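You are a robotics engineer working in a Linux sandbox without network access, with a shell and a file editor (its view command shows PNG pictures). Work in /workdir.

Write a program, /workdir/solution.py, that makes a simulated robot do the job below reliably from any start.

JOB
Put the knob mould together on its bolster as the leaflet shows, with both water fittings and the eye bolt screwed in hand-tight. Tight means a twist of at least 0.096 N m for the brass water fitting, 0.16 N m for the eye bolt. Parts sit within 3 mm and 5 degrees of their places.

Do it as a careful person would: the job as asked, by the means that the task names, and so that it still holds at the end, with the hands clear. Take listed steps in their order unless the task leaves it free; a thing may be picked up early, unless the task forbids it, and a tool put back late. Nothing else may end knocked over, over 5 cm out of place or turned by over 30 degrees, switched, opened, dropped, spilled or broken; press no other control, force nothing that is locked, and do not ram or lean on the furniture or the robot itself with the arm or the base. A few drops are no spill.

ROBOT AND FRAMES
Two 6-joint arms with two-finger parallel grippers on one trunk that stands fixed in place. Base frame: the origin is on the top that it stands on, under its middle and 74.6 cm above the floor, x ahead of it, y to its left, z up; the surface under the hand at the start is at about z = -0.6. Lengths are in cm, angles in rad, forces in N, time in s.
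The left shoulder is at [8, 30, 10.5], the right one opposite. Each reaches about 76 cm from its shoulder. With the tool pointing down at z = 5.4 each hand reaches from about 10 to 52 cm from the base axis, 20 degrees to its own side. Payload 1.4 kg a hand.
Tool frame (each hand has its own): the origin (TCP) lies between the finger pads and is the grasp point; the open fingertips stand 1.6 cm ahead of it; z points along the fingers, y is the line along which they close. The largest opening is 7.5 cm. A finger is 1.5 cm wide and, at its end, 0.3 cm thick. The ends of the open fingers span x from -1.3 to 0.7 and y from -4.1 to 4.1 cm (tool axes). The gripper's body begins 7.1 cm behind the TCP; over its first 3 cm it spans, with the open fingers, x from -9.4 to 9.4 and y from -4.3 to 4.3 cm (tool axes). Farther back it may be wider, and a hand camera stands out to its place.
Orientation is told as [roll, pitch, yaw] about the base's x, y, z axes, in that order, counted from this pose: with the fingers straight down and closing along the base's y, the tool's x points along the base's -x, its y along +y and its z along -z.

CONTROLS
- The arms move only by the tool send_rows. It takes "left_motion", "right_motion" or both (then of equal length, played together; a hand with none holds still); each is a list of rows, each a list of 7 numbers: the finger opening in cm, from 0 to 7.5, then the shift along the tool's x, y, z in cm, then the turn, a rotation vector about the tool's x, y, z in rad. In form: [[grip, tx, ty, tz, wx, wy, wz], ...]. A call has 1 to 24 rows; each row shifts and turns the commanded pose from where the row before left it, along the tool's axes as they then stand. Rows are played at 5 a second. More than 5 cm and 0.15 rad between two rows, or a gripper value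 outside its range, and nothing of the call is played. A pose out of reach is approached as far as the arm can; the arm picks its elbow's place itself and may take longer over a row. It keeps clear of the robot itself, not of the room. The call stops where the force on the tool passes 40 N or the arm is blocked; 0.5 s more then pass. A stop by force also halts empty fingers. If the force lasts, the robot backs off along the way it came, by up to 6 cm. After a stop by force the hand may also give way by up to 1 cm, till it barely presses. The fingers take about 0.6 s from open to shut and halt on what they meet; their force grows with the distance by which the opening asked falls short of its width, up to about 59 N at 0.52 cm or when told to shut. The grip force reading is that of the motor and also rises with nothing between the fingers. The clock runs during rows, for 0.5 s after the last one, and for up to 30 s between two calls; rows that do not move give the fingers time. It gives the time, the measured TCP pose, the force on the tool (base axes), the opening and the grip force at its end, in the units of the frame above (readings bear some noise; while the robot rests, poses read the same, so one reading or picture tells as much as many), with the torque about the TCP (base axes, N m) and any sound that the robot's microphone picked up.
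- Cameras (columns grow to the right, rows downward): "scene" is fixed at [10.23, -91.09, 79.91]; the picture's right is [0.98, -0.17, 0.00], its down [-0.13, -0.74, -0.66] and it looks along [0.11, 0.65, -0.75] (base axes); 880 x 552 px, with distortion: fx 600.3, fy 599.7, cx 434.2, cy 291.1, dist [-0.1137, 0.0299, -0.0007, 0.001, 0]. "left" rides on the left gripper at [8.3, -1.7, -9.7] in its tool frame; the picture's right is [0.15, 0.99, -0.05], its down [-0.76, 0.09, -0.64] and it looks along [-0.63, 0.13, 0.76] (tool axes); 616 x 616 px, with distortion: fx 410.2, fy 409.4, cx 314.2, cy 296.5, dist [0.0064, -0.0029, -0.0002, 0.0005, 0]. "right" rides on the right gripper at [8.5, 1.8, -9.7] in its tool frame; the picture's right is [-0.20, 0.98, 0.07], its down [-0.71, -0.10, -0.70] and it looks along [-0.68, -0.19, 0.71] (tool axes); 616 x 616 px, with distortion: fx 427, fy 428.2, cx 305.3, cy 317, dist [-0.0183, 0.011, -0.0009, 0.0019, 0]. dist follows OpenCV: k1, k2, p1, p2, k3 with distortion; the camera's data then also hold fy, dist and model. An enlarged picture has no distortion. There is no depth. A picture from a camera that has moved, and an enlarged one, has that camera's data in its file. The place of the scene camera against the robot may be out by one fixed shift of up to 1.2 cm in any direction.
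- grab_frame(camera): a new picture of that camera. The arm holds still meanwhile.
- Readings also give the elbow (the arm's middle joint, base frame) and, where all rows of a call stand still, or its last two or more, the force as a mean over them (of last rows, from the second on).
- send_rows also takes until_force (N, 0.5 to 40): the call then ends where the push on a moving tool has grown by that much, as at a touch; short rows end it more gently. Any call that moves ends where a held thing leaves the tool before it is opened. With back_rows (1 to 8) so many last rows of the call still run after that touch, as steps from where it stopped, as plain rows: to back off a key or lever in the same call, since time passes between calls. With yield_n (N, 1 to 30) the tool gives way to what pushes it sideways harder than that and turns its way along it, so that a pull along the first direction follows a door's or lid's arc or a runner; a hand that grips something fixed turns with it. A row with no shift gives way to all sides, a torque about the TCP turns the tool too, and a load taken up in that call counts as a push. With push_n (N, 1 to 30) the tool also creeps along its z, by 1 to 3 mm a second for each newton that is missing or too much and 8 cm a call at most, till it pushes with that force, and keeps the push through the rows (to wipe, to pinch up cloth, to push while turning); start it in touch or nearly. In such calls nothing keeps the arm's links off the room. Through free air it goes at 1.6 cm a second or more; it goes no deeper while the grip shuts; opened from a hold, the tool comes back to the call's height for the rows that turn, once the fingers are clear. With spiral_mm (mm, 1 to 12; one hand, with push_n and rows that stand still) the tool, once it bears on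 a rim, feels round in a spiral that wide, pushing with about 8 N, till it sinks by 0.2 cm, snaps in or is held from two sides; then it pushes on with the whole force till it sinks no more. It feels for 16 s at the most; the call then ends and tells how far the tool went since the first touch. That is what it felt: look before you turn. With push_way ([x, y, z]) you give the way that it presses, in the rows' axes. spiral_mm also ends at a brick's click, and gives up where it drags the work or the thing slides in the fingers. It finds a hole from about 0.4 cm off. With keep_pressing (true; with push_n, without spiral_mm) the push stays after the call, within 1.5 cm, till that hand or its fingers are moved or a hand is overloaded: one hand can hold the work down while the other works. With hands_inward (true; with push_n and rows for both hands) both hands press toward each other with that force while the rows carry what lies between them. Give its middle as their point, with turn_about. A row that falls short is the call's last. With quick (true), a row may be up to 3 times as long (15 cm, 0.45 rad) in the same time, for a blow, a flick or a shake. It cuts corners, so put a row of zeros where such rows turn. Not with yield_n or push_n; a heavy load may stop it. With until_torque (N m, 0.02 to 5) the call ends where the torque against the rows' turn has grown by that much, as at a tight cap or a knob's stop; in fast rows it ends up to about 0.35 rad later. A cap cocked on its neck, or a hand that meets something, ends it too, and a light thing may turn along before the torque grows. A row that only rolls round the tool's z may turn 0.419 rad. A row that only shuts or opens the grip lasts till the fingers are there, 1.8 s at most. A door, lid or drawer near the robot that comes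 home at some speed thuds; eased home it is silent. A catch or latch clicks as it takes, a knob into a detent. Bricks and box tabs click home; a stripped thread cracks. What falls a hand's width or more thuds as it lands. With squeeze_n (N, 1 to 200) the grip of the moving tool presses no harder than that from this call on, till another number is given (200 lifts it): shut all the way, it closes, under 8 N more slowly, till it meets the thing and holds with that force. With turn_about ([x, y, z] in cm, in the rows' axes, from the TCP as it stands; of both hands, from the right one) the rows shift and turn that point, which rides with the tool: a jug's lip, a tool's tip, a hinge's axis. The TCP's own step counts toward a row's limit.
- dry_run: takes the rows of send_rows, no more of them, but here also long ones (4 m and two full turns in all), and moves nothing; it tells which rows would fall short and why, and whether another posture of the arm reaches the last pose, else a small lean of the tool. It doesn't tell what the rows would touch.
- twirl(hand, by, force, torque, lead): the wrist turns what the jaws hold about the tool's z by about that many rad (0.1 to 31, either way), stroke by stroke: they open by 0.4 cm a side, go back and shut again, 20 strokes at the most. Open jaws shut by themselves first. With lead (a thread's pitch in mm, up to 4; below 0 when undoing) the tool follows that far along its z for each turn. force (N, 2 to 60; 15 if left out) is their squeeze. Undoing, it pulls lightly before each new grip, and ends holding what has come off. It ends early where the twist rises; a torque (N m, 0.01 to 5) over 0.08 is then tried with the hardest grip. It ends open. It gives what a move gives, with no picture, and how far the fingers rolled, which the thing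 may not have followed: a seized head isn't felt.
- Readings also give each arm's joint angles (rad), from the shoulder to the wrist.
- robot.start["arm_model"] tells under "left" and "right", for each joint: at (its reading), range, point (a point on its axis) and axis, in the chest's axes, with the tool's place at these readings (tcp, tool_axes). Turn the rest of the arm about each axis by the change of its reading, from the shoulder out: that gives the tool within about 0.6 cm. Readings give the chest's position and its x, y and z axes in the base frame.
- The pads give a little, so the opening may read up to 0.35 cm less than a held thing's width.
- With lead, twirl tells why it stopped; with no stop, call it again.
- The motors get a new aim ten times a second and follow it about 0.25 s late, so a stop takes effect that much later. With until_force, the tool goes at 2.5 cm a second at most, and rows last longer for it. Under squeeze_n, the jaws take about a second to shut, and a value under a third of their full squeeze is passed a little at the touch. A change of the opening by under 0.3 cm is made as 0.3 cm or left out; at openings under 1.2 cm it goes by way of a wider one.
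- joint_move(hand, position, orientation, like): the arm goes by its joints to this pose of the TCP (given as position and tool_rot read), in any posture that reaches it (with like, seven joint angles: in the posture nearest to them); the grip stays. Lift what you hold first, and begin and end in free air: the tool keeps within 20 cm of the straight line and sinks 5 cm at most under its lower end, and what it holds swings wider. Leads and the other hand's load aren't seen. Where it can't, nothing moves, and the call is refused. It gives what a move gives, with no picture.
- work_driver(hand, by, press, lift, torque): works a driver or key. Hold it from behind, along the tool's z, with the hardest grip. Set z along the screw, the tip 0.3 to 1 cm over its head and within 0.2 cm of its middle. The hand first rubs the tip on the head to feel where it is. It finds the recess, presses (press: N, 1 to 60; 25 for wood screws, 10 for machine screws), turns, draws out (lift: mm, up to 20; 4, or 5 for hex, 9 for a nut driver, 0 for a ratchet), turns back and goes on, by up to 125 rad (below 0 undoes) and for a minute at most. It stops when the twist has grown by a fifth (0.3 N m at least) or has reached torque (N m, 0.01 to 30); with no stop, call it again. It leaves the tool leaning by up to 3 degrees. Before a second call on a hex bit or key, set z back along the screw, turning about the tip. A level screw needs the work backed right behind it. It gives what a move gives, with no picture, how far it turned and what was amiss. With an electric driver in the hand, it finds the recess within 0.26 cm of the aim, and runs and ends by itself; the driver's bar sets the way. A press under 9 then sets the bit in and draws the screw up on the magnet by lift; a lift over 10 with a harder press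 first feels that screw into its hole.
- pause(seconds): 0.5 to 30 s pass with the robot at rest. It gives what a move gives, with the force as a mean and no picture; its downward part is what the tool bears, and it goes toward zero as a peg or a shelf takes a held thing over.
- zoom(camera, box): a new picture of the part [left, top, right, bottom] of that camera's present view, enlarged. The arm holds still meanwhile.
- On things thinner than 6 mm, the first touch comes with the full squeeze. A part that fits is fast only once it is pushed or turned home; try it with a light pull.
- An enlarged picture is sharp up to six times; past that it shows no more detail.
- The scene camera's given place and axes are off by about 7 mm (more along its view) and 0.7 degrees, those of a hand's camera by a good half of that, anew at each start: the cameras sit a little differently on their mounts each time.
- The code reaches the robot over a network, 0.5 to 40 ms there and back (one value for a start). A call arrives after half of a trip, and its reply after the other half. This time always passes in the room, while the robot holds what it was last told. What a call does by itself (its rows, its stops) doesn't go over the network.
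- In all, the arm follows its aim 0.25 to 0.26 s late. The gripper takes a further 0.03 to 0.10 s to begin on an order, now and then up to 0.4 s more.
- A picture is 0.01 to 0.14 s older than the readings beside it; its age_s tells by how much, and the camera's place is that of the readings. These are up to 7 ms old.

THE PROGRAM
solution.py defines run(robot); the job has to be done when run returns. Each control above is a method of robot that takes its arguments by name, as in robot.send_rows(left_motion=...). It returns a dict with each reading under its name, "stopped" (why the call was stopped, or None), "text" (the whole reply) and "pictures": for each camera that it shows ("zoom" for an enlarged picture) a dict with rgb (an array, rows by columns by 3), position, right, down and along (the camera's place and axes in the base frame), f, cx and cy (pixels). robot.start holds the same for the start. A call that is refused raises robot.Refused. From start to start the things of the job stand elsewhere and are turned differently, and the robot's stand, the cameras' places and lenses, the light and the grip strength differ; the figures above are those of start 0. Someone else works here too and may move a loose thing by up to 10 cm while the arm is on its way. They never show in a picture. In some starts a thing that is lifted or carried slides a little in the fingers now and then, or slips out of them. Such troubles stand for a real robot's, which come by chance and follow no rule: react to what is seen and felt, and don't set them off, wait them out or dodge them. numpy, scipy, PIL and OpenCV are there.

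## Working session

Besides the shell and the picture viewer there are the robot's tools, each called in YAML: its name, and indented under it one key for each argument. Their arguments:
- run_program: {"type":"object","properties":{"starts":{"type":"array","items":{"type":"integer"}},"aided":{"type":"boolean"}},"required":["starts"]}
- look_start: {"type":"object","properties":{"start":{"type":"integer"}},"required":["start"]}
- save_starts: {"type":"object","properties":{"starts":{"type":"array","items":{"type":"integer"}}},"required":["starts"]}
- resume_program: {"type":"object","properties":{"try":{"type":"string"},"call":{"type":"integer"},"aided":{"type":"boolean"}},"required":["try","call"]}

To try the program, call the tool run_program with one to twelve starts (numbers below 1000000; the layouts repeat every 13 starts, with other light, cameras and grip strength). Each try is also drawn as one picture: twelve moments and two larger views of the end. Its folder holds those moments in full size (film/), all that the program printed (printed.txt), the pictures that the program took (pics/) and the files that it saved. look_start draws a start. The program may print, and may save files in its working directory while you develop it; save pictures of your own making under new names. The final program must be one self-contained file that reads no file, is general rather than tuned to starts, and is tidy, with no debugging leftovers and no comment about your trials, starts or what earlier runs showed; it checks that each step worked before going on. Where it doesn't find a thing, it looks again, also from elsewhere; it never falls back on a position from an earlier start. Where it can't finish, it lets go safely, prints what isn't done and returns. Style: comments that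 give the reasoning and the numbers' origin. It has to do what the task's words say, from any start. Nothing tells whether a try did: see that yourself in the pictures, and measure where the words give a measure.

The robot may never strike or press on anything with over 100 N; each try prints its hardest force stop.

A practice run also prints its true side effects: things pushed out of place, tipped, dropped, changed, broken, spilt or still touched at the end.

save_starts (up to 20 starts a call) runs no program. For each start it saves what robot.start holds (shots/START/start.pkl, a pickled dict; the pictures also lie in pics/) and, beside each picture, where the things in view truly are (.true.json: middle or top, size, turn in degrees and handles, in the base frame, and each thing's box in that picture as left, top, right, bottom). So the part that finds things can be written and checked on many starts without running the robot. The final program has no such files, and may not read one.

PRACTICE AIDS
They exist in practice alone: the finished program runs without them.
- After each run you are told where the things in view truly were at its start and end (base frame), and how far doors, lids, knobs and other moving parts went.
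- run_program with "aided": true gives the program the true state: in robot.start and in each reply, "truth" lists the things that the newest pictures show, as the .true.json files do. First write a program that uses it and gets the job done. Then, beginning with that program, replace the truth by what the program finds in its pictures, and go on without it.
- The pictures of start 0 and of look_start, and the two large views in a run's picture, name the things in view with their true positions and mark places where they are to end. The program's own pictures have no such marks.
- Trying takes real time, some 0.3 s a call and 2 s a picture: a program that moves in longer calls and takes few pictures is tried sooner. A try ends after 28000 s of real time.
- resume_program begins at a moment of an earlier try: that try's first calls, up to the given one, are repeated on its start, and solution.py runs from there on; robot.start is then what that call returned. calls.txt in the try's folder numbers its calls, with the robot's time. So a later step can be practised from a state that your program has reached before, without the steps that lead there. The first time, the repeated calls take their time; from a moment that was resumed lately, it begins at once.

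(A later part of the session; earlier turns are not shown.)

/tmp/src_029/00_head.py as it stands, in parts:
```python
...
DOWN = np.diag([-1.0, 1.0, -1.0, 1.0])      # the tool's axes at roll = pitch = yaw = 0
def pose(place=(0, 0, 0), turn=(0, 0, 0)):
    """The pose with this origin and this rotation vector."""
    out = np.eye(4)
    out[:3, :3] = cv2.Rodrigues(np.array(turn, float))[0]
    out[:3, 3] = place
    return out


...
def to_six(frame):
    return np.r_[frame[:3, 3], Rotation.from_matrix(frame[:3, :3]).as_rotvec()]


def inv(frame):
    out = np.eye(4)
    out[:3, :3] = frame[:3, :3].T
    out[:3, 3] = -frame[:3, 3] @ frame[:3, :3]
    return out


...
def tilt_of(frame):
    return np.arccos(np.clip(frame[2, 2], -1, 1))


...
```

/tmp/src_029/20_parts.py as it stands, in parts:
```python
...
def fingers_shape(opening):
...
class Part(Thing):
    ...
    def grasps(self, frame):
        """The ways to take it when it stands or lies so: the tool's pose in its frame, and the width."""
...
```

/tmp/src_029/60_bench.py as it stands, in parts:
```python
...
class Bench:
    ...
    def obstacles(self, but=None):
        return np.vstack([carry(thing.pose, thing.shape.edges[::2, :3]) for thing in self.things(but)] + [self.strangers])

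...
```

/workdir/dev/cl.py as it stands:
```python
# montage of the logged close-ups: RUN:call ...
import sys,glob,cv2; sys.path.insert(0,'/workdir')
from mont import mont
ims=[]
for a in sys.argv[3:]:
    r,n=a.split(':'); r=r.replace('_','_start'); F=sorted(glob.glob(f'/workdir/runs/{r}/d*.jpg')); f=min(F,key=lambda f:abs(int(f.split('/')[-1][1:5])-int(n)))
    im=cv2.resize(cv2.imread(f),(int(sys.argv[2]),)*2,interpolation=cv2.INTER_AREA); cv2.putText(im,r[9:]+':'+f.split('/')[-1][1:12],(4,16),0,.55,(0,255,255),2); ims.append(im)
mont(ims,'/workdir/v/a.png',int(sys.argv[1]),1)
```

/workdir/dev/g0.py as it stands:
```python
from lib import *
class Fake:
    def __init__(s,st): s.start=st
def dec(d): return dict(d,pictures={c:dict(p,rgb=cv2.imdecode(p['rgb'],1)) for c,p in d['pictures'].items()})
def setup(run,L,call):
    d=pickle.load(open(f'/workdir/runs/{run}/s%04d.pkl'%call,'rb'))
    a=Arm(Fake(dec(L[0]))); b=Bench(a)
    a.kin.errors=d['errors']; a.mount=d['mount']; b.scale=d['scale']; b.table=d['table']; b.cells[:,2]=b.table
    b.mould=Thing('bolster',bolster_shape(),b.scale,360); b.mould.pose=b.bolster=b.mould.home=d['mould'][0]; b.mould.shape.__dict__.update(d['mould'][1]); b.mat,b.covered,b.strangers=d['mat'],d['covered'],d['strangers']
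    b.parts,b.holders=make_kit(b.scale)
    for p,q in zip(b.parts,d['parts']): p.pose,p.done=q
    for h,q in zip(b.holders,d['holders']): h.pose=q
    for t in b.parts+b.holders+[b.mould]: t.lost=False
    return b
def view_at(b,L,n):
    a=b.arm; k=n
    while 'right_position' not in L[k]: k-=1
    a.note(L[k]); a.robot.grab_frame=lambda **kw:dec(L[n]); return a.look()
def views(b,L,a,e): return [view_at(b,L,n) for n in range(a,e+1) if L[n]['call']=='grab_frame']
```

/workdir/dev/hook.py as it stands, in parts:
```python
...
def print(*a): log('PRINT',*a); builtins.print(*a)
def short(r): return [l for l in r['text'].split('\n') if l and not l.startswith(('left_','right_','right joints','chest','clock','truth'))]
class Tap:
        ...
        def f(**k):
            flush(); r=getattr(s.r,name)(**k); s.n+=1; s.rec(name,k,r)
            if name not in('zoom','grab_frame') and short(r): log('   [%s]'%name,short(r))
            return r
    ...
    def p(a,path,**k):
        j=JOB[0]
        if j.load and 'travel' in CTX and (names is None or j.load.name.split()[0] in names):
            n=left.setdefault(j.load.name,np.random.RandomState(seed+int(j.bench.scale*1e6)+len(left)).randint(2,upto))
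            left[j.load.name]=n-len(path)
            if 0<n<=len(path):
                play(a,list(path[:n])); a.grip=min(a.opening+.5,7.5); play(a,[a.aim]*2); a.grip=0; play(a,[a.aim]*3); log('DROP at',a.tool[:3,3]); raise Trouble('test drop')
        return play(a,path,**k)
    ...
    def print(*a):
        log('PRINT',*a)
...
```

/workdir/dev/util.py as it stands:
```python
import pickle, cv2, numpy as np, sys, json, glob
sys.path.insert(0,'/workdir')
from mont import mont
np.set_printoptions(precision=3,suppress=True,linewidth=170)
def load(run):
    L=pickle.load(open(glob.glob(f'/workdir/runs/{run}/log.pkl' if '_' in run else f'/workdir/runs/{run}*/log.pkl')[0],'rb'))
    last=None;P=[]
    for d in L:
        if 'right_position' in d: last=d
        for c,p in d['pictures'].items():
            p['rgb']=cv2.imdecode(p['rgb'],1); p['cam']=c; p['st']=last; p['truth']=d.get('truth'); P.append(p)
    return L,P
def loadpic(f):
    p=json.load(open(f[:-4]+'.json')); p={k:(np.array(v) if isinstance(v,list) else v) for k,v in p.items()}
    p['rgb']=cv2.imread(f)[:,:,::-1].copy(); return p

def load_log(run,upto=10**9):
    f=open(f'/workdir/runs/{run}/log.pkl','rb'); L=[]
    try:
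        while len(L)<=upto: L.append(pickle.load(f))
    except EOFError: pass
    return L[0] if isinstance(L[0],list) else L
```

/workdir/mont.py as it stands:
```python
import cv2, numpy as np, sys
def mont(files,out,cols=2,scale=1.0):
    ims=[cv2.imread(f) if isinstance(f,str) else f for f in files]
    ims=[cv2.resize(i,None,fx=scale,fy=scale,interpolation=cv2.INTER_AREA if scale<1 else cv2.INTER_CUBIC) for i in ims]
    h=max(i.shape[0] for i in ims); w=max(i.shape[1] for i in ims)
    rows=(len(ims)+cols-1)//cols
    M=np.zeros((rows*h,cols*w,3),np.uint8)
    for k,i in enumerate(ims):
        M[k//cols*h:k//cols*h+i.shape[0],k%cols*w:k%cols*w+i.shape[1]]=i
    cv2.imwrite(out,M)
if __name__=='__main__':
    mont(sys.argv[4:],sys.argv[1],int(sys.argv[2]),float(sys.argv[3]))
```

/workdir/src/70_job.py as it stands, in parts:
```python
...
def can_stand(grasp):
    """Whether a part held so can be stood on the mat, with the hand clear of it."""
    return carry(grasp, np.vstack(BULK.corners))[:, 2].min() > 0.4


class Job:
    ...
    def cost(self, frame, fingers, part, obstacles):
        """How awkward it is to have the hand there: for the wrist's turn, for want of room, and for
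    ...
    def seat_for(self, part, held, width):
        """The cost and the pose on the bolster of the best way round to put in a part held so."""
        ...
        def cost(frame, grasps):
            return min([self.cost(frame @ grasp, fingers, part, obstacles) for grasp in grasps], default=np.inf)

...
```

run_program:
  starts: [26,27,28,30]
  aided: true

```text
start 26: the program ran to its end; ended at 2182 s after 1464 calls; force stops 2, the hardest at 61 N; side effects: none; picture: runs/029_start26/film.png
truly, at the start (base frame, cm): thick guide pillar middle [24.6, -10.4, 2.8], turned -93.0 degrees; thin guide pillar middle [18.7, -10.0, 2.5], turned -93.0 degrees; round knob core middle [33.1, -11.0, 1.2], turned -67.0 degrees; oblong cap core middle [32.7, -5.7, 1.2], turned -13.0 degrees; cavity plate middle [14.7, -46.6, 0.8], turned -108.0 degrees; sprue bush middle [25.4, -42.3, 1.9], turned -93.0 degrees; locating ring middle [27.5, -60.2, 0.0], turned -118.0 degrees; brass water fitting middle [24.9, -4.5, 1.7], turned -93.0 degrees; brass water fitting middle [19.1, -4.2, 1.7], turned -93.0 degrees; eye bolt middle [25.1, -47.8, 3.8], turned -93.0 degrees; crate middle [39.3, 27.3, 2.7], turned -4.0 degrees; leaflet middle [52.1, -35.6, 11.8], turned -72.0 degrees; mould bolster middle [25.6, -28.5, 1.1], turned -92.0 degrees; crate middle [69.4, 20.1, 5.8], turned -91.0 degrees
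truly, at the end (base frame, cm): thick guide pillar middle [25.9, -22.9, 3.8], turned -83.0 degrees; thin guide pillar middle [25.4, -34.2, 3.4], turned 76.0 degrees; cavity plate middle [25.7, -28.5, 4.2], turned -92.0 degrees; sprue bush middle [25.7, -28.5, 5.0], turned 60.0 degrees; locating ring middle [25.7, -28.5, 6.2], turned -161.0 degrees; brass water fitting middle [30.7, -7.8, 0.2], turned -106.0 degrees; brass water fitting middle [20.8, -23.5, 4.0], turned 84.0 degrees; eye bolt middle [30.7, -28.7, 5.0], turned -112.0 degrees; crate middle [39.3, 27.3, 2.7], turned -4.0 degrees; mould bolster middle [25.7, -28.5, 1.1], turned -92.0 degrees; leaflet middle [55.1, -39.8, 11.8], turned -77.0 degrees; crate middle [69.4, 20.1, 5.8], turned -91.0 degrees
FAILED the OUT water fitting could not be seated
FAILED the thick pillar was not found
FAILED the thin pillar was not found

start 27: the program ran to its end; ended at 1790 s after 1261 calls; force stops 0; side effects: the hand isn't clear of km pillar1; picture: runs/029_start27/film.png
truly, at the start (base frame, cm): thick guide pillar middle [25.8, -5.3, 2.9], turned -89.0 degrees; thin guide pillar middle [19.4, -5.4, 2.5], turned -89.0 degrees; round knob core middle [38.3, -2.0, 1.2], turned -85.0 degrees; oblong cap core middle [32.3, 0.2, 1.2], turned -36.0 degrees; cavity plate middle [19.6, -45.5, 0.7], turned -83.0 degrees; sprue bush middle [28.5, -36.6, 1.9], turned -89.0 degrees; locating ring middle [29.4, -50.0, -0.1], turned -76.0 degrees; brass water fitting middle [25.7, 1.1, 1.7], turned -89.0 degrees; brass water fitting middle [19.4, 1.0, 1.7], turned -89.0 degrees; eye bolt middle [28.6, -42.6, 4.0], turned -89.0 degrees; crate middle [37.2, 32.1, 2.7], turned -7.0 degrees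; crate middle [34.4, -74.8, 2.7], turned -11.0 degrees; crate middle [65.4, 29.8, 5.2], turned -100.0 degrees; mould bolster middle [27.3, -21.1, 1.0], turned -89.0 degrees
truly, at the end (base frame, cm): thick guide pillar middle [27.3, -14.9, 4.0], turned -77.0 degrees; thin guide pillar middle [18.8, -9.9, -0.1], turned 92.0 degrees; round knob core middle [27.3, -18.4, 2.6], turned -180.0 degrees; oblong cap core middle [27.4, -23.8, 2.6], turned 91.0 degrees; cavity plate middle [19.6, -45.5, 0.7], turned -83.0 degrees; sprue bush middle [28.5, -36.6, 1.9], turned -89.0 degrees; locating ring middle [29.4, -50.0, -0.1], turned -76.0 degrees; brass water fitting middle [21.9, -26.5, 4.2], turned -130.0 degrees; brass water fitting middle [21.7, -15.8, 4.2], turned 106.0 degrees; eye bolt middle [32.9, -21.0, 5.2], turned 85.0 degrees; crate middle [37.2, 32.1, 2.7], turned -7.0 degrees; mould bolster middle [27.3, -21.1, 1.0], turned -89.0 degrees; crate middle [65.4, 29.8, 5.2], turned -100.0 degrees; leaflet middle [56.6, -29.1, 12.7], turned -88.0 degrees
FAILED budget
FAILED the thin pillar could not be seated
FAILED the cavity plate could not be seated
FAILED the sprue bush could not be seated
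FAILED the locating ring could not be seated

start 28: the program ran to its end; ended at 1750 s after 1153 calls; force stops 0; side effects: none; picture: runs/029_start28/film.png
truly, at the start (base frame, cm): thick guide pillar middle [25.2, -6.5, 3.2], turned -85.0 degrees; thin guide pillar middle [19.4, -7.0, 2.9], turned -85.0 degrees; round knob core middle [31.6, 4.7, 1.7], turned -102.0 degrees; oblong cap core middle [29.8, -9.8, 1.7], turned 15.0 degrees; cavity plate middle [14.7, -46.3, 1.2], turned -105.0 degrees; sprue bush middle [30.6, -38.1, 2.3], turned -85.0 degrees; locating ring middle [37.4, -54.8, 0.5], turned -70.0 degrees; brass water fitting middle [24.7, -0.8, 2.2], turned -85.0 degrees; brass water fitting middle [18.9, -1.3, 2.2], turned -85.0 degrees; eye bolt middle [31.1, -43.4, 4.2], turned -85.0 degrees; leaflet middle [47.9, -22.2, 12.2], turned -80.0 degrees; crate middle [33.4, 32.3, 3.3], turned 6.0 degrees; mould bolster middle [28.2, -22.4, 1.6], turned -85.0 degrees; crate middle [63.2, 30.7, 5.9], turned -80.0 degrees
truly, at the end (base frame, cm): thick guide pillar middle [27.7, -16.8, 4.2], turned -78.0 degrees; thin guide pillar middle [28.7, -28.0, 3.9], turned -50.0 degrees; cavity plate middle [28.2, -22.4, 4.6], turned -85.0 degrees; sprue bush middle [28.2, -22.4, 5.4], turned 89.0 degrees; locating ring middle [28.2, -22.4, 6.6], turned -105.0 degrees; brass water fitting middle [23.6, -27.6, 4.5], turned 6.0 degrees; brass water fitting middle [22.8, -18.1, 4.4], turned 95.0 degrees; eye bolt middle [33.2, -22.0, 5.3], turned -102.0 degrees; crate middle [33.4, 32.3, 3.3], turned 6.0 degrees; mould bolster middle [28.2, -22.4, 1.6], turned -85.0 degrees; leaflet middle [48.0, -22.2, 12.2], turned -80.0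 degrees; crate middle [63.2, 30.7, 5.9], turned -80.0 degrees

start 30: the program ran to its end; ended at 2056 s after 1495 calls; force stops 2, the hardest at 46 N; side effects: none; picture: runs/029_start30/film.png
truly, at the start (base frame, cm): thick guide pillar middle [26.3, -7.4, 3.5], turned -88.0 degrees; thin guide pillar middle [19.9, -7.5, 3.1], turned -88.0 degrees; round knob core middle [40.9, 0.3, 1.8], turned -53.0 degrees; oblong cap core middle [33.9, -2.9, 1.8], turned 11.0 degrees; cavity plate middle [17.4, -50.9, 1.3], turned -88.0 degrees; sprue bush middle [29.6, -38.6, 2.5], turned -88.0 degrees; locating ring middle [37.4, -53.0, 0.5], turned -107.0 degrees; brass water fitting middle [26.1, -1.0, 2.3], turned -88.0 degrees; brass water fitting middle [19.7, -1.2, 2.3], turned -88.0 degrees; eye bolt middle [29.8, -44.6, 4.6], turned -88.0 degrees; crate middle [37.5, 32.5, 3.5], turned 4.0 degrees; leaflet middle [52.4, -27.5, 12.7], turned -93.0 degrees; mould bolster middle [28.1, -23.1, 1.7], turned -88.0 degrees; crate middle [66.5, 25.2, 5.6], turned -80.0 degrees; crate middle [39.1, -72.1, 3.5], turned 179.0 degrees
truly, at the end (base frame, cm): thick guide pillar middle [27.9, -17.0, 4.6], turned -91.0 degrees; thin guide pillar middle [27.8, -53.7, 0.5], turned 48.0 degrees; oblong cap core middle [12.5, -65.2, 1.4], turned 95.0 degrees; cavity plate middle [28.1, -23.1, 5.0], turned -88.0 degrees; sprue bush middle [28.1, -23.1, 5.9], turned -3.0 degrees; locating ring middle [28.1, -23.1, 7.2], turned -8.0 degrees; brass water fitting middle [22.8, -28.6, 4.7], turned -179.0 degrees; brass water fitting middle [22.4, -18.0, 4.7], turned 154.0 degrees; eye bolt middle [33.6, -23.0, 5.7], turned -102.0 degrees; crate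 middle [37.5, 32.5, 3.5], turned 4.0 degrees; mould bolster middle [28.1, -23.1, 1.7], turned -88.0 degrees; crate middle [66.5, 25.2, 5.6], turned -80.0 degrees; leaflet middle [54.0, -29.6, 12.7], turned -96.0 degrees
FAILED budget
FAILED budget
```

```bash
cd /workdir; python dev/ov.py 029_start26 60 OUT thick thin; python dev/ov.py 029_start27 45 thick thin cavity; python dev/ov.py 029_start30 50 oblong thin; for s in 26 27 28 30; do grep -h "=====\|FAILED" runs/029_start$s/dev.txt | awk '{printf "%s %s | ",$1,($2=="FAILED"?"FAIL":$3)}'; echo; done
```

```text
OUT@75 G0.00 rf57 rf58 grip@93 1.56/1.66 rg55 start DROP@100 z10 c[(30.1 -8.3 0.3 92)] 4  c[(29.8 -8.1 0.7 91)] 1 {(19.8 -23.9 4.1 0) (30.0 -8.3 0.4 90)} 127 G1.49 rf53 rf55 !143 the fingers did not get hol G1.57 rf44 rf46 !162 the fingers did not get hol G1.56 rf43 rf45 !180 the fingers did not get hol G1.57 rf43 rf53 !201 the fingers did not get hol G1.19 rf55 rf55 !222 the fingers did not get hol G1.56 rf44 rf48 !242 the fingers did not get hol G1.74 rf36 rf41 !262 the fingers did not get hol G1.57 rf43 rf46 !282 the fingers did not get hol G1.76 rf52 !290 the arm does not reach ther G1.04 rf51 rf47 !312 the fingers did not get hol G1.94 rf40 !321 the force on the tool passe FAILED 325 
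thick@800 G0.00 rf58 rf61 grip@810 1.44/1.56 rg73 start DROP@817 z11 c[(23.4 -31.2 6.1 6)] 6  c[] 0 {(24.2 -16.6 0.4 90)} 845 c[] 0 {(24.2 -16.6 0.4 90)} 853 c[(24.2 -16.8 0.3 91)] 2 {(24.2 -16.6 0.4 90)} 859 G1.59 rf64 rf76 grip@868 1.44/1.56 rg44 set_down G0.69 rf46 rf38 grip@903 1.44/1.56 rg35 start rg55 rg48 rg51 rg49 rg54 rg50 rg53 rg47 G0.00 !978 it is not where it was seen c[(23.6 -11.2 2.8 0)] 1  c[] 0 {(24.7 -23.7 4.2 0)} 1005 c[] 0  c[(23.6 -11.2 2.5 0)] 1  c[] 0 {(24.7 -23.7 4.2 0)} 1034 FAILED 1034 
thin@1034 G0.00 rf65 rf66 grip@1042 1.14/1.27 rg69 start DROP@1049 z13 c[(17.3 -11.0 3.6 15)] 7  c[(20.8 -14.3 1.2 66)] 1 {(20.6 -14.7 1.4 65)} 1076 G0.56 rf60 rf61 !1090 the fingers did not get hol G1.11 rf67 rf70 grip@1109 1.16/1.27 rg51 start rg58 rg58 rg59 rg58 rg55 rg61 rg57 rg57 G0.00 !1180 it is not where it was seen c[(17.5 -10.9 2.2 0)] 1  c[] 0 {(24.5 -34.9 5.1 8)} 1207 c[] 0  c[(46.2 -29.9 2.4 0)] 4  c[] 0 {(24.5 -34.9 5.1 8)} 1236 c[] 0 {(24.5 -34.9 5.1 8)} 1243 c[] 0 {(24.5 -34.9 5.1 8)} 1249 c[] 0 {(24.5 -34.9 5.1 8)} 1256 FAILED 1256 

thick@935 G0.00 rf67 rf67 grip@945 1.60/1.71 rg73 start DROP@952 z11 c[(24.2 -9.5 2.2 78)] 4  c[(23.7 -9.8 2.9 68)] 1 {(23.8 -9.7 2.9 68)} 979 G0.49 rf59 rf58 grip@989 1.60/1.71 rg62 start rg50 rg55 G0.00 rf45 rf67 grip@1022 1.58/1.71 DONE 1034 
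thin@1034 G0.00 rf76 rf77 grip@1044 1.26/1.39 rg79 start DROP@1051 z13 c[(18.3 -10.1 -0.2 91)] 6  c[(18.3 -10.3 -0.2 90)] 1 {(18.5 -10.2 -0.1 90)} 1078 G0.69 rf64 rf59 grip@1093 1.26/1.39 !1094 out of reach. !1096 out of reach. !1098 out of reach. !1100 out of reach. !1102 out of reach. !1104 out of reach. !1106 out of reach. !1108 out of reach. !1110 out of reach. !1112 out of reach. !1114 out of reach. FAILED 1115 set_down 
cavity@1116 G0.00 !1117 out of reach. G0.20 !1121 out of reach. G0.00 !1125 out of reach. G0.20 !1129 out of reach. G0.00 !1133 out of reach. G0.70 !1137 out of reach. G0.70 !1141 out of reach. G0.00 !1145 out of reach. G0.70 !1149 out of reach. G0.70 !1153 out of reach. G0.00 !1157 out of reach. G0.70 !1161 out of reach. FAILED 1164 

oblong@618 G0.00 rf58 rf62 grip@628 2.72/2.77 rg55 start DROP@636 z14 c[(31.8 -8.2 1.7 90)] 2  c[(31.9 -8.3 1.7 90)] 1 {(31.8 -8.1 1.5 90)} 663 G1.56 rf39 rf32 grip@679 3.14/3.21 rg44 set_down G1.56 rf36 rf36 grip@714 3.14/3.22 rg42 set_down G1.56 rf37 rf36 grip@744 3.14/3.21 rg39 set_down G1.56 rf37 rf37 grip@773 3.14/3.20 rg43 set_down G1.56 rf38 rf37 grip@803 3.14/3.21 rg41 set_down G1.56 rf38 rf37 grip@834 3.14/3.23 rg39 set_down G1.56 rf36 rf35 FAILED 883 
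thin@999 G0.00 rf63 rf65 grip@1009 1.26/1.38 rg72 start DROP@1015 z12 c[(21.8 -8.6 2.1 90)] 8  c[(22.6 -8.9 2.4 91)] 1 {(22.7 -8.9 2.4 90)} 1042 G1.57 rf70 rf64 grip@1054 5.94/6.07 rg63 set_down G0.89 rf58 rf58 grip@1087 1.26/1.38 rg49 start rg44 rg37 rg41 rg39 rg49 rg47 rg53 rg48 rg49 rg49 !1173 the force on the tool passe rg58 start rg46 rg46 rg46 rg51 rg46 rg46 rg47 rg48 rg47 rg45 !1266 the force on the tool passe rg56 FAILED 1270 set_down 
33 IN | 75 OUT | 325 FAIL | 325 eye | 527 round | 672 oblong | 800 thick | 1034 FAIL | 1034 thin | 1256 FAIL | 1256 cavity | 1326 sprue | 1418 locating | 
35 IN | 74 OUT | 349 FAIL | 349 eye | 588 round | 731 oblong | 935 thick | 1034 thin | 1115 FAIL | 1116 cavity | 1164 FAIL | 1164 sprue | 1212 FAIL | 1212 locating | 1260 FAIL | 
35 IN | 71 OUT | 223 eye | 305 round | 547 oblong | 771 thick | 858 thin | 948 cavity | 1008 sprue | 1102 locating | 
35 IN | 75 OUT | 282 eye | 485 round | 618 oblong | 883 FAIL | 883 thick | 999 thin | 1270 FAIL | 1289 cavity | 1349 sprue | 1447 locating | 
```

```bash
cd /workdir && cat dev/sh.py | head -12; python dev/sh.py 029_start27 1078 1100 a | cut -c1-260; cd dev; python - <<'EOF'
from util import *
L=load_log('029_start27',1130)
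for n in (1092,1093,1094,1096,1117,1119): print(n,L[n]['right_joint angles'],L[n]['right_position'],np.round(L[n]['args'].get('right_motion',[[0]])[0],2))
EOF
```

```text
import sys,re,glob
f=glob.glob(f'/workdir/runs/{sys.argv[1]}/dev.txt')[0]; a,b=int(sys.argv[2]),int(sys.argv[3]); mode=sys.argv[4] if len(sys.argv)>4 else 'a'
out=[]
for l in open(f):
    m=re.match(r'\s*(\d+) ',l)
    if 'joints allow' in l and 'stopped' not in l: continue
    if not m or not a<=int(m[1])<=b: continue
    if ' at [' in l:
        v=[float(x) for x in re.findall(r'-?\d+\.?\d*',l)]
        if mode=='t': out.append('%d:%.2f/%.3f/%.2f/%.2f '%(v[0],v[6],v[12],v[16],v[17]))
        if mode=='a': out.append('%d %.2f %.2f %.2f r %.0f %.0f %.0f L %.2f %.2f %.2f F %.0f\n'%(v[0],*v[1:4],*[1e3*x for x in v[4:7]],*v[7:10],v[15]))
    else: out.append(re.sub(r'(?<!\d)0\.','.',re.sub(r' +',' ',l.replace('array','')).replace('[ ','[')).lstrip()[:190].rstrip()+'\n')
1078 cands [(18.3, -10.3, -.2, 90)] 1 {(18.5, -10.2, -.1, 90)}
1078 search thin pillar [21.395 -10.226 -.168 1.214 -1.211 -1.189]
1078 -- take
1078 grasp [1.524 -.126 2.541 .626 2.425 1.525] lean .69 1.3898286676969915
1078 -- travel
1082 refind None [.029 -.008 .065 -.018 -.004 .001] share .64/215
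1084 refind None [.075 -.077 .01 -.032 -.001 -.004] share .59/211
1093 grip True 1.26 1.39 59.1
1093 -- lift
1094 [send_rows] ["right hand out of reach, approached as far as the arm can: row 3 (row 3: the arm would meet the robot's body; short by .4 cm and .0 rad)"]
1094 !! play out of reach
1094 !! lift out of reach
1094 PRINT The thin pillar: out of reach.
1094 -- back_off
1095 -- lift
1096 [send_rows] ["right hand out of reach, approached as far as the arm can: row 1 (row 1: the arm would meet the robot's body; short by .4 cm and .0 rad)"]
1096 !! play out of reach
1096 !! lift out of reach
1096 PRINT The thin pillar: out of reach.
1096 -- back_off
1097 -- lift
1098 [send_rows] ["right hand out of reach, approached as far as the arm can: row 1 (row 1: the arm would meet the robot's body; short by .4 cm and .0 rad)"]
1098 !! play out of reach
1098 !! lift out of reach
1098 PRINT The thin pillar: out of reach.
1098 -- back_off
1099 -- lift
1100 [send_rows] ["right hand out of reach, approached as far as the arm can: row 1 (row 1: the arm would meet the robot's body; short by .5 cm and .0 rad)"]
1100 !! play out of reach
1100 !! lift out of reach
1100 PRINT The thin pillar: out of reach.
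1100 -- back_off

1092 [1.525, -0.084, 0.0, 2.505, 0.677, 2.436, 1.524] [16.8, -9.23, 0.88] [ 2.29  0.1   0.01 -0.04 -0.01  0.    0.01]
1093 [1.522, -0.086, 0.0, 2.505, 0.66, 2.431, 1.524] [16.77, -8.89, 0.86] [0. 0. 0. 0. 0. 0. 0.]
1094 [1.524, -0.101, 0.0, 2.491, 0.681, 2.412, 1.527] [16.47, -8.65, 1.22] [ 0.   -0.38  0.02 -0.33 -0.   -0.   -0.  ]
1096 [1.522, -0.103, 0.0, 2.491, 0.682, 2.409, 1.527] [16.45, -8.66, 1.27] [ 0.   -0.33  0.01 -0.29 -0.   -0.   -0.  ]
1117 [1.525, -0.115, 0.0, 2.487, 0.826, 2.433, 1.515] [16.63, -11.62, 1.78] [ 7.5  -1.81  0.04 -1.56 -0.   -0.   -0.  ]
1119 [1.525, -0.113, 0.0, 2.487, 0.826, 2.433, 1.515] [16.63, -11.62, 1.78] [7.5 0.  0.  0.  0.  0.  0. ]
```

```bash
cd /workdir && python dev/sh.py 029_start26 127 145 a | cut -c1-200;  python dev/sh.py 029_start26 962 980 a | cut -c1-200; python dev/cl.py 4 300 029_26:135 029_26:215 029_26:320 029_26:974 029_26:978 029_26:1176 029_26:1180 029_30:1160
```

```text
127 cands [(29.8, -8.1, .7, 91)] 1 {(19.8, -23.9, 4.1, 0), (30.0, -8.3, .4, 90)}
127 search OUT water fitting [31.415 -8.537 .706 1.221 -1.333 -1.483]
127 -- take
127 grasp [.665 .331 1.858 .854 1.603 .95 ] lean 1.49 1.890131285014076
127 -- travel
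131 refind None [.165 -.296 -.26 -.001 -.005 -.003] share .53/224
135 refind None [-.075 -.017 -.006 -.013 .004 -.002] share .55/225
143 !! take the fingers did not get hold of it
143 PRINT The OUT water fitting: the fingers did not get hold of it.
143 -- back_off

962 regard [.034 -.007 -.031 -.012 .001 .018] share .47/145 op 1.44
963 mould [-.002 .04 -.029 -.002 -.001 .002] share .50/1134
964 [send_rows] ['stops so far: 2, the hardest at 61 N']
964 0.14 -0.23 2.50 r -6 -3 1385 L -0.13 -0.16 0.17 F -1
965 [send_rows] ['stops so far: 2, the hardest at 61 N']
965 0.01 -0.17 2.33 r -2 -1 1390 L -0.13 -0.17 0.15 F -1
965 -- lower
966 [send_rows] ['stops so far: 2, the hardest at 61 N']
966 -0.11 -0.05 2.09 r 4 3 1399 L -0.23 -0.26 -0.00 F 1
967 [send_rows] ['stops so far: 2, the hardest at 61 N']
967 -0.06 -0.04 2.05 r 2 -2 1406 L -0.28 -0.27 -0.37 F 3
968 [send_rows] ['stops so far: 2, the hardest at 61 N']
968 -0.07 -0.01 1.18 r 9 -2 1407 L -0.33 -0.29 0.10 F -1
968 -- let_go
969 [send_rows] ['stops so far: 2, the hardest at 61 N']
970 [send_rows] ['stops so far: 2, the hardest at 61 N']
971 [send_rows] ['stops so far: 2, the hardest at 61 N']
972 [send_rows] ['stops so far: 2, the hardest at 61 N']
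973 mould [.015 .057 -.032 .001 -. .003] share .49/1177
974 gauge True 1.12 share .43/168
974 -- take
974 grasp [.385 -.115 2.174 1.015 1.561 -.08 ] lean .00 1.5608321968089238
974 -- travel
975 [send_rows] ['stops so far: 2, the hardest at 61 N']
976 [send_rows] ['stops so far: 2, the hardest at 61 N']
977 [send_rows] ['stops so far: 2, the hardest at 61 N']
978 !! refind it is not where it was seen
978 !! take it is not where it was seen
978 PRINT The thick pillar: it is not where it was seen.
978 -- back_off
979 [pause] ['stops so far: 2, the hardest at 61 N']
980 [send_rows] ['stops so far: 2, the hardest at 61 N']
```

View /workdir/v/a.png

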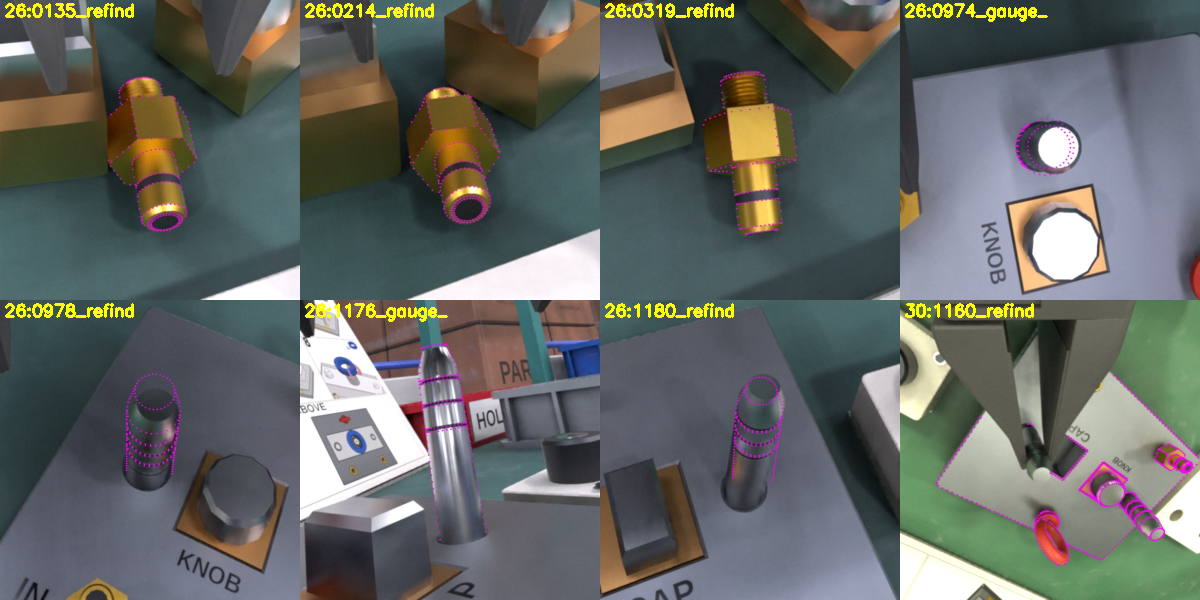

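```bash
cd /workdir && sed -i "s/'chest','clock','truth')/'chest','clock','truth','stops so far')/" dev/hook.py; python dev/sh.py 029_start30 1096 1128 a | grep -v "stops so" | cut -c1-110; python dev/sh.py 029_start26 312 322 a | grep -v "\['stops so"| cut -c1-200; python dev/sh.py 029_start30 679 716 n | grep -v "stops so" | cut -c1-130; python dev/ov.py 029_start27 70 OUT; cd dev; python - <<'EOF'
from util import *
for s in (100,103,104,105):
    L=load_log('028_start%d'%s); print(max(d['right_joint angles'][0] for d in L if 'right_joint angles' in d),end=' ')
L=load_log('029_start30',1130)
for n in range(1096,1128):
    T={t['name']:t for t in L[n].get('truth') or []}
    if 'thin guide pillar' in T: t=T['thin guide pillar']; print(n,t['centre'],t['tilt'],t['foot_top_z'])
EOF
```

```text
1096 regard [.042 .005 -.032 . .003 .001] share .44/149 op 1.23
1097 mould [.117 .234 -.051 .004 .002 .001] share .41/1049
1098 0.17 -0.12 2.83 r 14 -12 -2444 L 0.10 0.11 0.15 F -0
1099 -0.05 -0.06 2.73 r 0 -16 -2447 L 0.10 0.03 0.20 F 0
1100 regard [.014 .032 -.063 -.002 -.004 -.003] share .37/148 op 1.23
1101 mould [-.064 .102 .016 .001 . .005] share .42/1012
1102 -0.02 0.06 2.58 r -3 4 -2442 L 0.07 0.00 0.12 F 0
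1103 -0.01 0.07 2.52 r -2 6 -2443 L 0.02 -0.00 0.10 F 0
1104 -0.07 0.06 2.50 r -4 2 -2441 L -0.04 -0.05 0.10 F -0
1105 -0.03 0.04 2.50 r -2 3 -2440 L -0.07 -0.07 0.09 F -0
1105 -- lower
1106 0.11 -0.02 2.37 r 3 4 -2443 L -0.02 0.05 0.02 F 0
1107 0.12 0.03 2.32 r 5 8 -2443 L -0.03 0.10 -0.13 F 2
1108 0.06 0.06 2.30 r -1 15 -2446 L -0.04 0.12 -0.30 F 4
1109 0.05 0.08 2.30 r -2 17 -2453 L -0.06 0.16 -0.50 F 4
1110 -0.08 -0.03 3.06 r -11 4 -2446 L 0.03 -0.05 0.14 F -2
1111 regard [-.02 -.042 .024 .005 -.004 .005] share .41/157 op 1.23
1112 mould [-.013 .007 -.032 -.001 . -. ] share .42/1022
1113 -0.02 0.00 3.05 r -3 3 -2440 L -0.00 -0.01 -0.05 F -1
1114 0.07 -0.07 2.69 r 4 -13 -2447 L 0.03 0.04 0.07 F -1
1115 regard [.011 -.006 .002 .002 .002 . ] share .39/149 op 1.23
1116 mould [.011 -.022 .01 . -.001 -. ] share .43/1009
1117 0.04 -0.08 2.36 r -3 -4 -2442 L 0.11 0.08 0.19 F 0
1118 -0.03 -0.04 2.40 r -6 -7 -2442 L 0.12 0.06 0.27 F -1
1119 0.06 0.04 2.53 r 12 3 -2445 L 0.10 0.09 0.23 F -1
1119 -- lower
1120 0.03 0.03 2.33 r 12 3 -2443 L 0.10 0.07 0.02 F -0
1121 -0.03 0.08 2.29 r -8 15 -2449 L 0.06 0.08 -0.33 F 5
1122 -0.11 0.20 2.28 r -16 29 -2448 L -0.04 0.04 -0.70 F 6
1123 -0.17 0.27 2.25 r -21 39 -2445 L -0.15 -0.01 -1.06 F 6
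1124 -0.18 -0.01 2.99 r -3 -3 -2441 L -0.00 -0.17 0.20 F -1
1125 regard [-.25 -.007 -.245 -.002 -.085 .001] share .49/150 op 1.23
1126 mould [-.009 -.012 .017 . .002 . ] share .41/1014
1127 0.05 -0.10 2.79 r 12 -22 -2442 L 0.05 -0.01 0.18 F -0
1128 regard [.015 -.003 -.004 -.002 .002 .002] share .47/150 op 1.23

312 !! take the fingers did not get hold of it
312 PRINT The OUT water fitting: the fingers did not get hold of it.
312 -- back_off
314 !! play stopped in row 1 (right hand): the force on the tool passed its limit at 61 N (the readings are from after the stop); the commanded pose is now the measured one
314 !! back_off stopped in row 1 (right hand): the force on the tool passed its limit at 61 N (the readings are from after the stop); the commanded pose is now the measured one
314 -- take
314 grasp [.493 .627 1.562 1.174 1.28 .803] lean 1.94 1.911997591592689
314 -- travel
319 refind None [-.098 .002 .051 -.046 -.073 .01 ] share .40/233
321 !! play stopped in row 1 (right hand): the force on the tool passed its limit at 40 N (the readings are from after the stop); the commanded pose is now the measured one
321 !! take stopped in row 1 (right hand): the force on the tool passed its limit at 40 N (the readings are from after the stop); the commanded pose is now the measured one
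321 PRINT The OUT water fitting: stopped in row 1 (right hand): the force on the tool passed its limit at 40 N (the readings are from after the stop); the commanded pose is now the measured
321 -- back_off

679 grip True 3.14 3.21 54.6
679 -- lift
680 lift 4.53 lead .83 F -3 3.14
681 lift 5.93 lead .81 F -2 3.14
682 regard [-.112 -.078 . .003 -.014 .002] share .44/184 op 3.14
682 -- set_down
682 -- travel
687 -- lower
696 -- let_go
700 -- take
700 grasp [-1.399 .564 1.477 1.106 1.569 .081] lean 1.56 3.2243794394745677
700 -- travel
703 refind None [-.005 .15 -.119 -.002 .011 -. ] share .36/195
705 refind None [.077 -.015 .001 -.001 .001 -. ] share .36/195
714 grip True 3.14 3.22 55.1
714 -- lift
715 lift 4.62 lead .96 F -4 3.14
716 lift 6.10 lead .93 F -4 3.14


OUT@74 G0.00 rf62 rf62 grip@85 1.70/1.82 rg59 start DROP@93 z10 c[(29.8 2.4 0.0 89)] 3  c[(29.6 2.5 0.3 89)] 1 {(29.8 2.5 0.0 90) (20.9 -16.1 4.1 0)} 120 G1.57 rf58 rf54 !135 the fingers did not get hol G1.56 rf44 rf46 !154 the fingers did not get hol G1.36 rf45 rf45 !171 the fingers did not get hol G1.57 rf59 rf53 !190 the fingers did not get hol G1.57 rf50 rf46 !212 the fingers did not get hol G1.57 rf50 rf48 !231 the fingers did not get hol G2.11 rf49 rf48 !251 the fingers did not get hol G1.57 rf57 rf55 !272 the fingers did not get hol G1.36 rf44 rf45 grip@286 1.94/2.10 rg48 set_down G0.69 rf50 rf44 grip@322 1.94/2.10 rg54 start rg58 rg58 FAILED 349 
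1.089 1.175 1.164 1.216 1096 [28.0, -29.5, 7.9] 1 [4.8, 10.9]
1097 [28.0, -29.5, 7.9] 1 [4.8, 10.9]
1098 [28.2, -29.4, 6.9] 1 [3.9, 10.0]
1099 [28.3, -29.2, 6.8] 1 [3.8, 9.9]
1100 [28.3, -29.2, 6.8] 1 [3.8, 9.9]
1101 [28.3, -29.2, 6.8] 1 [3.8, 9.9]
1102 [28.4, -29.0, 6.6] 1 [3.6, 9.6]
1103 [28.4, -29.0, 6.6] 1 [3.5, 9.6]
1104 [28.4, -29.0, 6.5] 1 [3.5, 9.6]
1105 [28.3, -29.0, 6.5] 1 [3.5, 9.6]
1106 [28.3, -29.2, 6.4] 1 [3.4, 9.5]
1107 [28.3, -29.2, 6.4] 0 [3.4, 9.4]
1108 [28.3, -29.2, 6.4] 1 [3.3, 9.4]
1109 [28.4, -29.2, 6.4] 1 [3.4, 9.4]
1110 [28.3, -29.1, 7.1] 1 [4.1, 10.2]
1111 [28.3, -29.1, 7.1] 1 [4.1, 10.2]
1112 [28.3, -29.1, 7.1] 1 [4.1, 10.2]
1113 [28.3, -29.1, 7.1] 1 [4.1, 10.2]
1114 [28.2, -29.3, 6.8] 1 [3.7, 9.8]
1115 [28.2, -29.3, 6.8] 1 [3.7, 9.8]
1116 [28.2, -29.3, 6.8] 1 [3.7, 9.8]
1117 [28.2, -29.2, 6.4] 1 [3.4, 9.5]
1118 [28.3, -29.2, 6.5] 1 [3.4, 9.5]
1119 [28.3, -29.2, 6.6] 1 [3.5, 9.6]
1120 [28.3, -29.2, 6.4] 1 [3.3, 9.4]
1121 [28.4, -29.2, 6.4] 1 [3.3, 9.4]
1122 [28.4, -29.2, 6.4] 2 [3.3, 9.4]
1123 [28.5, -29.2, 6.4] 3 [3.3, 9.5]
1124 [28.2, -29.1, 7.1] 5 [4.0, 10.2]
1125 [28.2, -29.1, 7.1] 5 [4.0, 10.2]
1126 [28.2, -29.1, 7.1] 5 [4.0, 10.2]
1127 [28.2, -29.1, 6.9] 2 [3.9, 10.0]
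```

```bash
cd /workdir/dev && cat > p3.py <<'EOF'
from g0 import *
run='029_start30'; L=load_log(run,1); F=pickle.load(open(f'/workdir/runs/{run}/fits.pkl','rb'))
b=setup(run,L,883); j=Job.__new__(Job); j.arm=b.arm; j.kin=b.kin; j.bench=b; j.shunned=[]; p=b.parts[4]; p.fallen=True
p.pose=[f for f in F if f['n']==705][0]['T']; O=b.obstacles(p); print(to_six(p.pose),b.table,p.pose[:3,2])
for g,w in p.grasps(p.pose):
    t=tilt_of(g@DOWN)
    if t<1.1: print('%.2f pick %.0f seat %.0f'%(t,j.cost(p.pose@g,fingers_shape(w+.9),p,O),j.seat_for(p,inv(g),w)[0]),can_stand(g),end=' | ')
EOF
python p3.py
```

```text
[ 12.031 -63.267   1.703   1.269  -1.161   1.273] -0.15255283409049758 [ 0.086 -0.996  0.006]
1.09 pick inf seat 260 False | 1.04 pick inf seat 244 False | 0.99 pick inf seat 232 False | 0.94 pick inf seat 220 False | 0.89 pick inf seat 150 False | 0.84 pick inf seat 140 False | 0.79 pick inf seat 131 False | 0.74 pick inf seat 124 False | 0.69 pick inf seat 111 True | 0.64 pick inf seat 108 True | 0.59 pick inf seat 106 True | 0.54 pick inf seat 3 True | 0.49 pick inf seat 2 True | 0.51 pick inf seat 1 True | 0.56 pick inf seat 1 True | 0.61 pick inf seat 1 True | 0.66 pick inf seat 1 True | 0.71 pick inf seat 1 True | 0.76 pick inf seat 1 True | 0.81 pick inf seat 4 True | 0.86 pick inf seat inf True | 0.91 pick inf seat inf True | 0.96 pick inf seat inf True | 1.01 pick inf seat inf False | 1.06 pick inf seat inf False | 
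```

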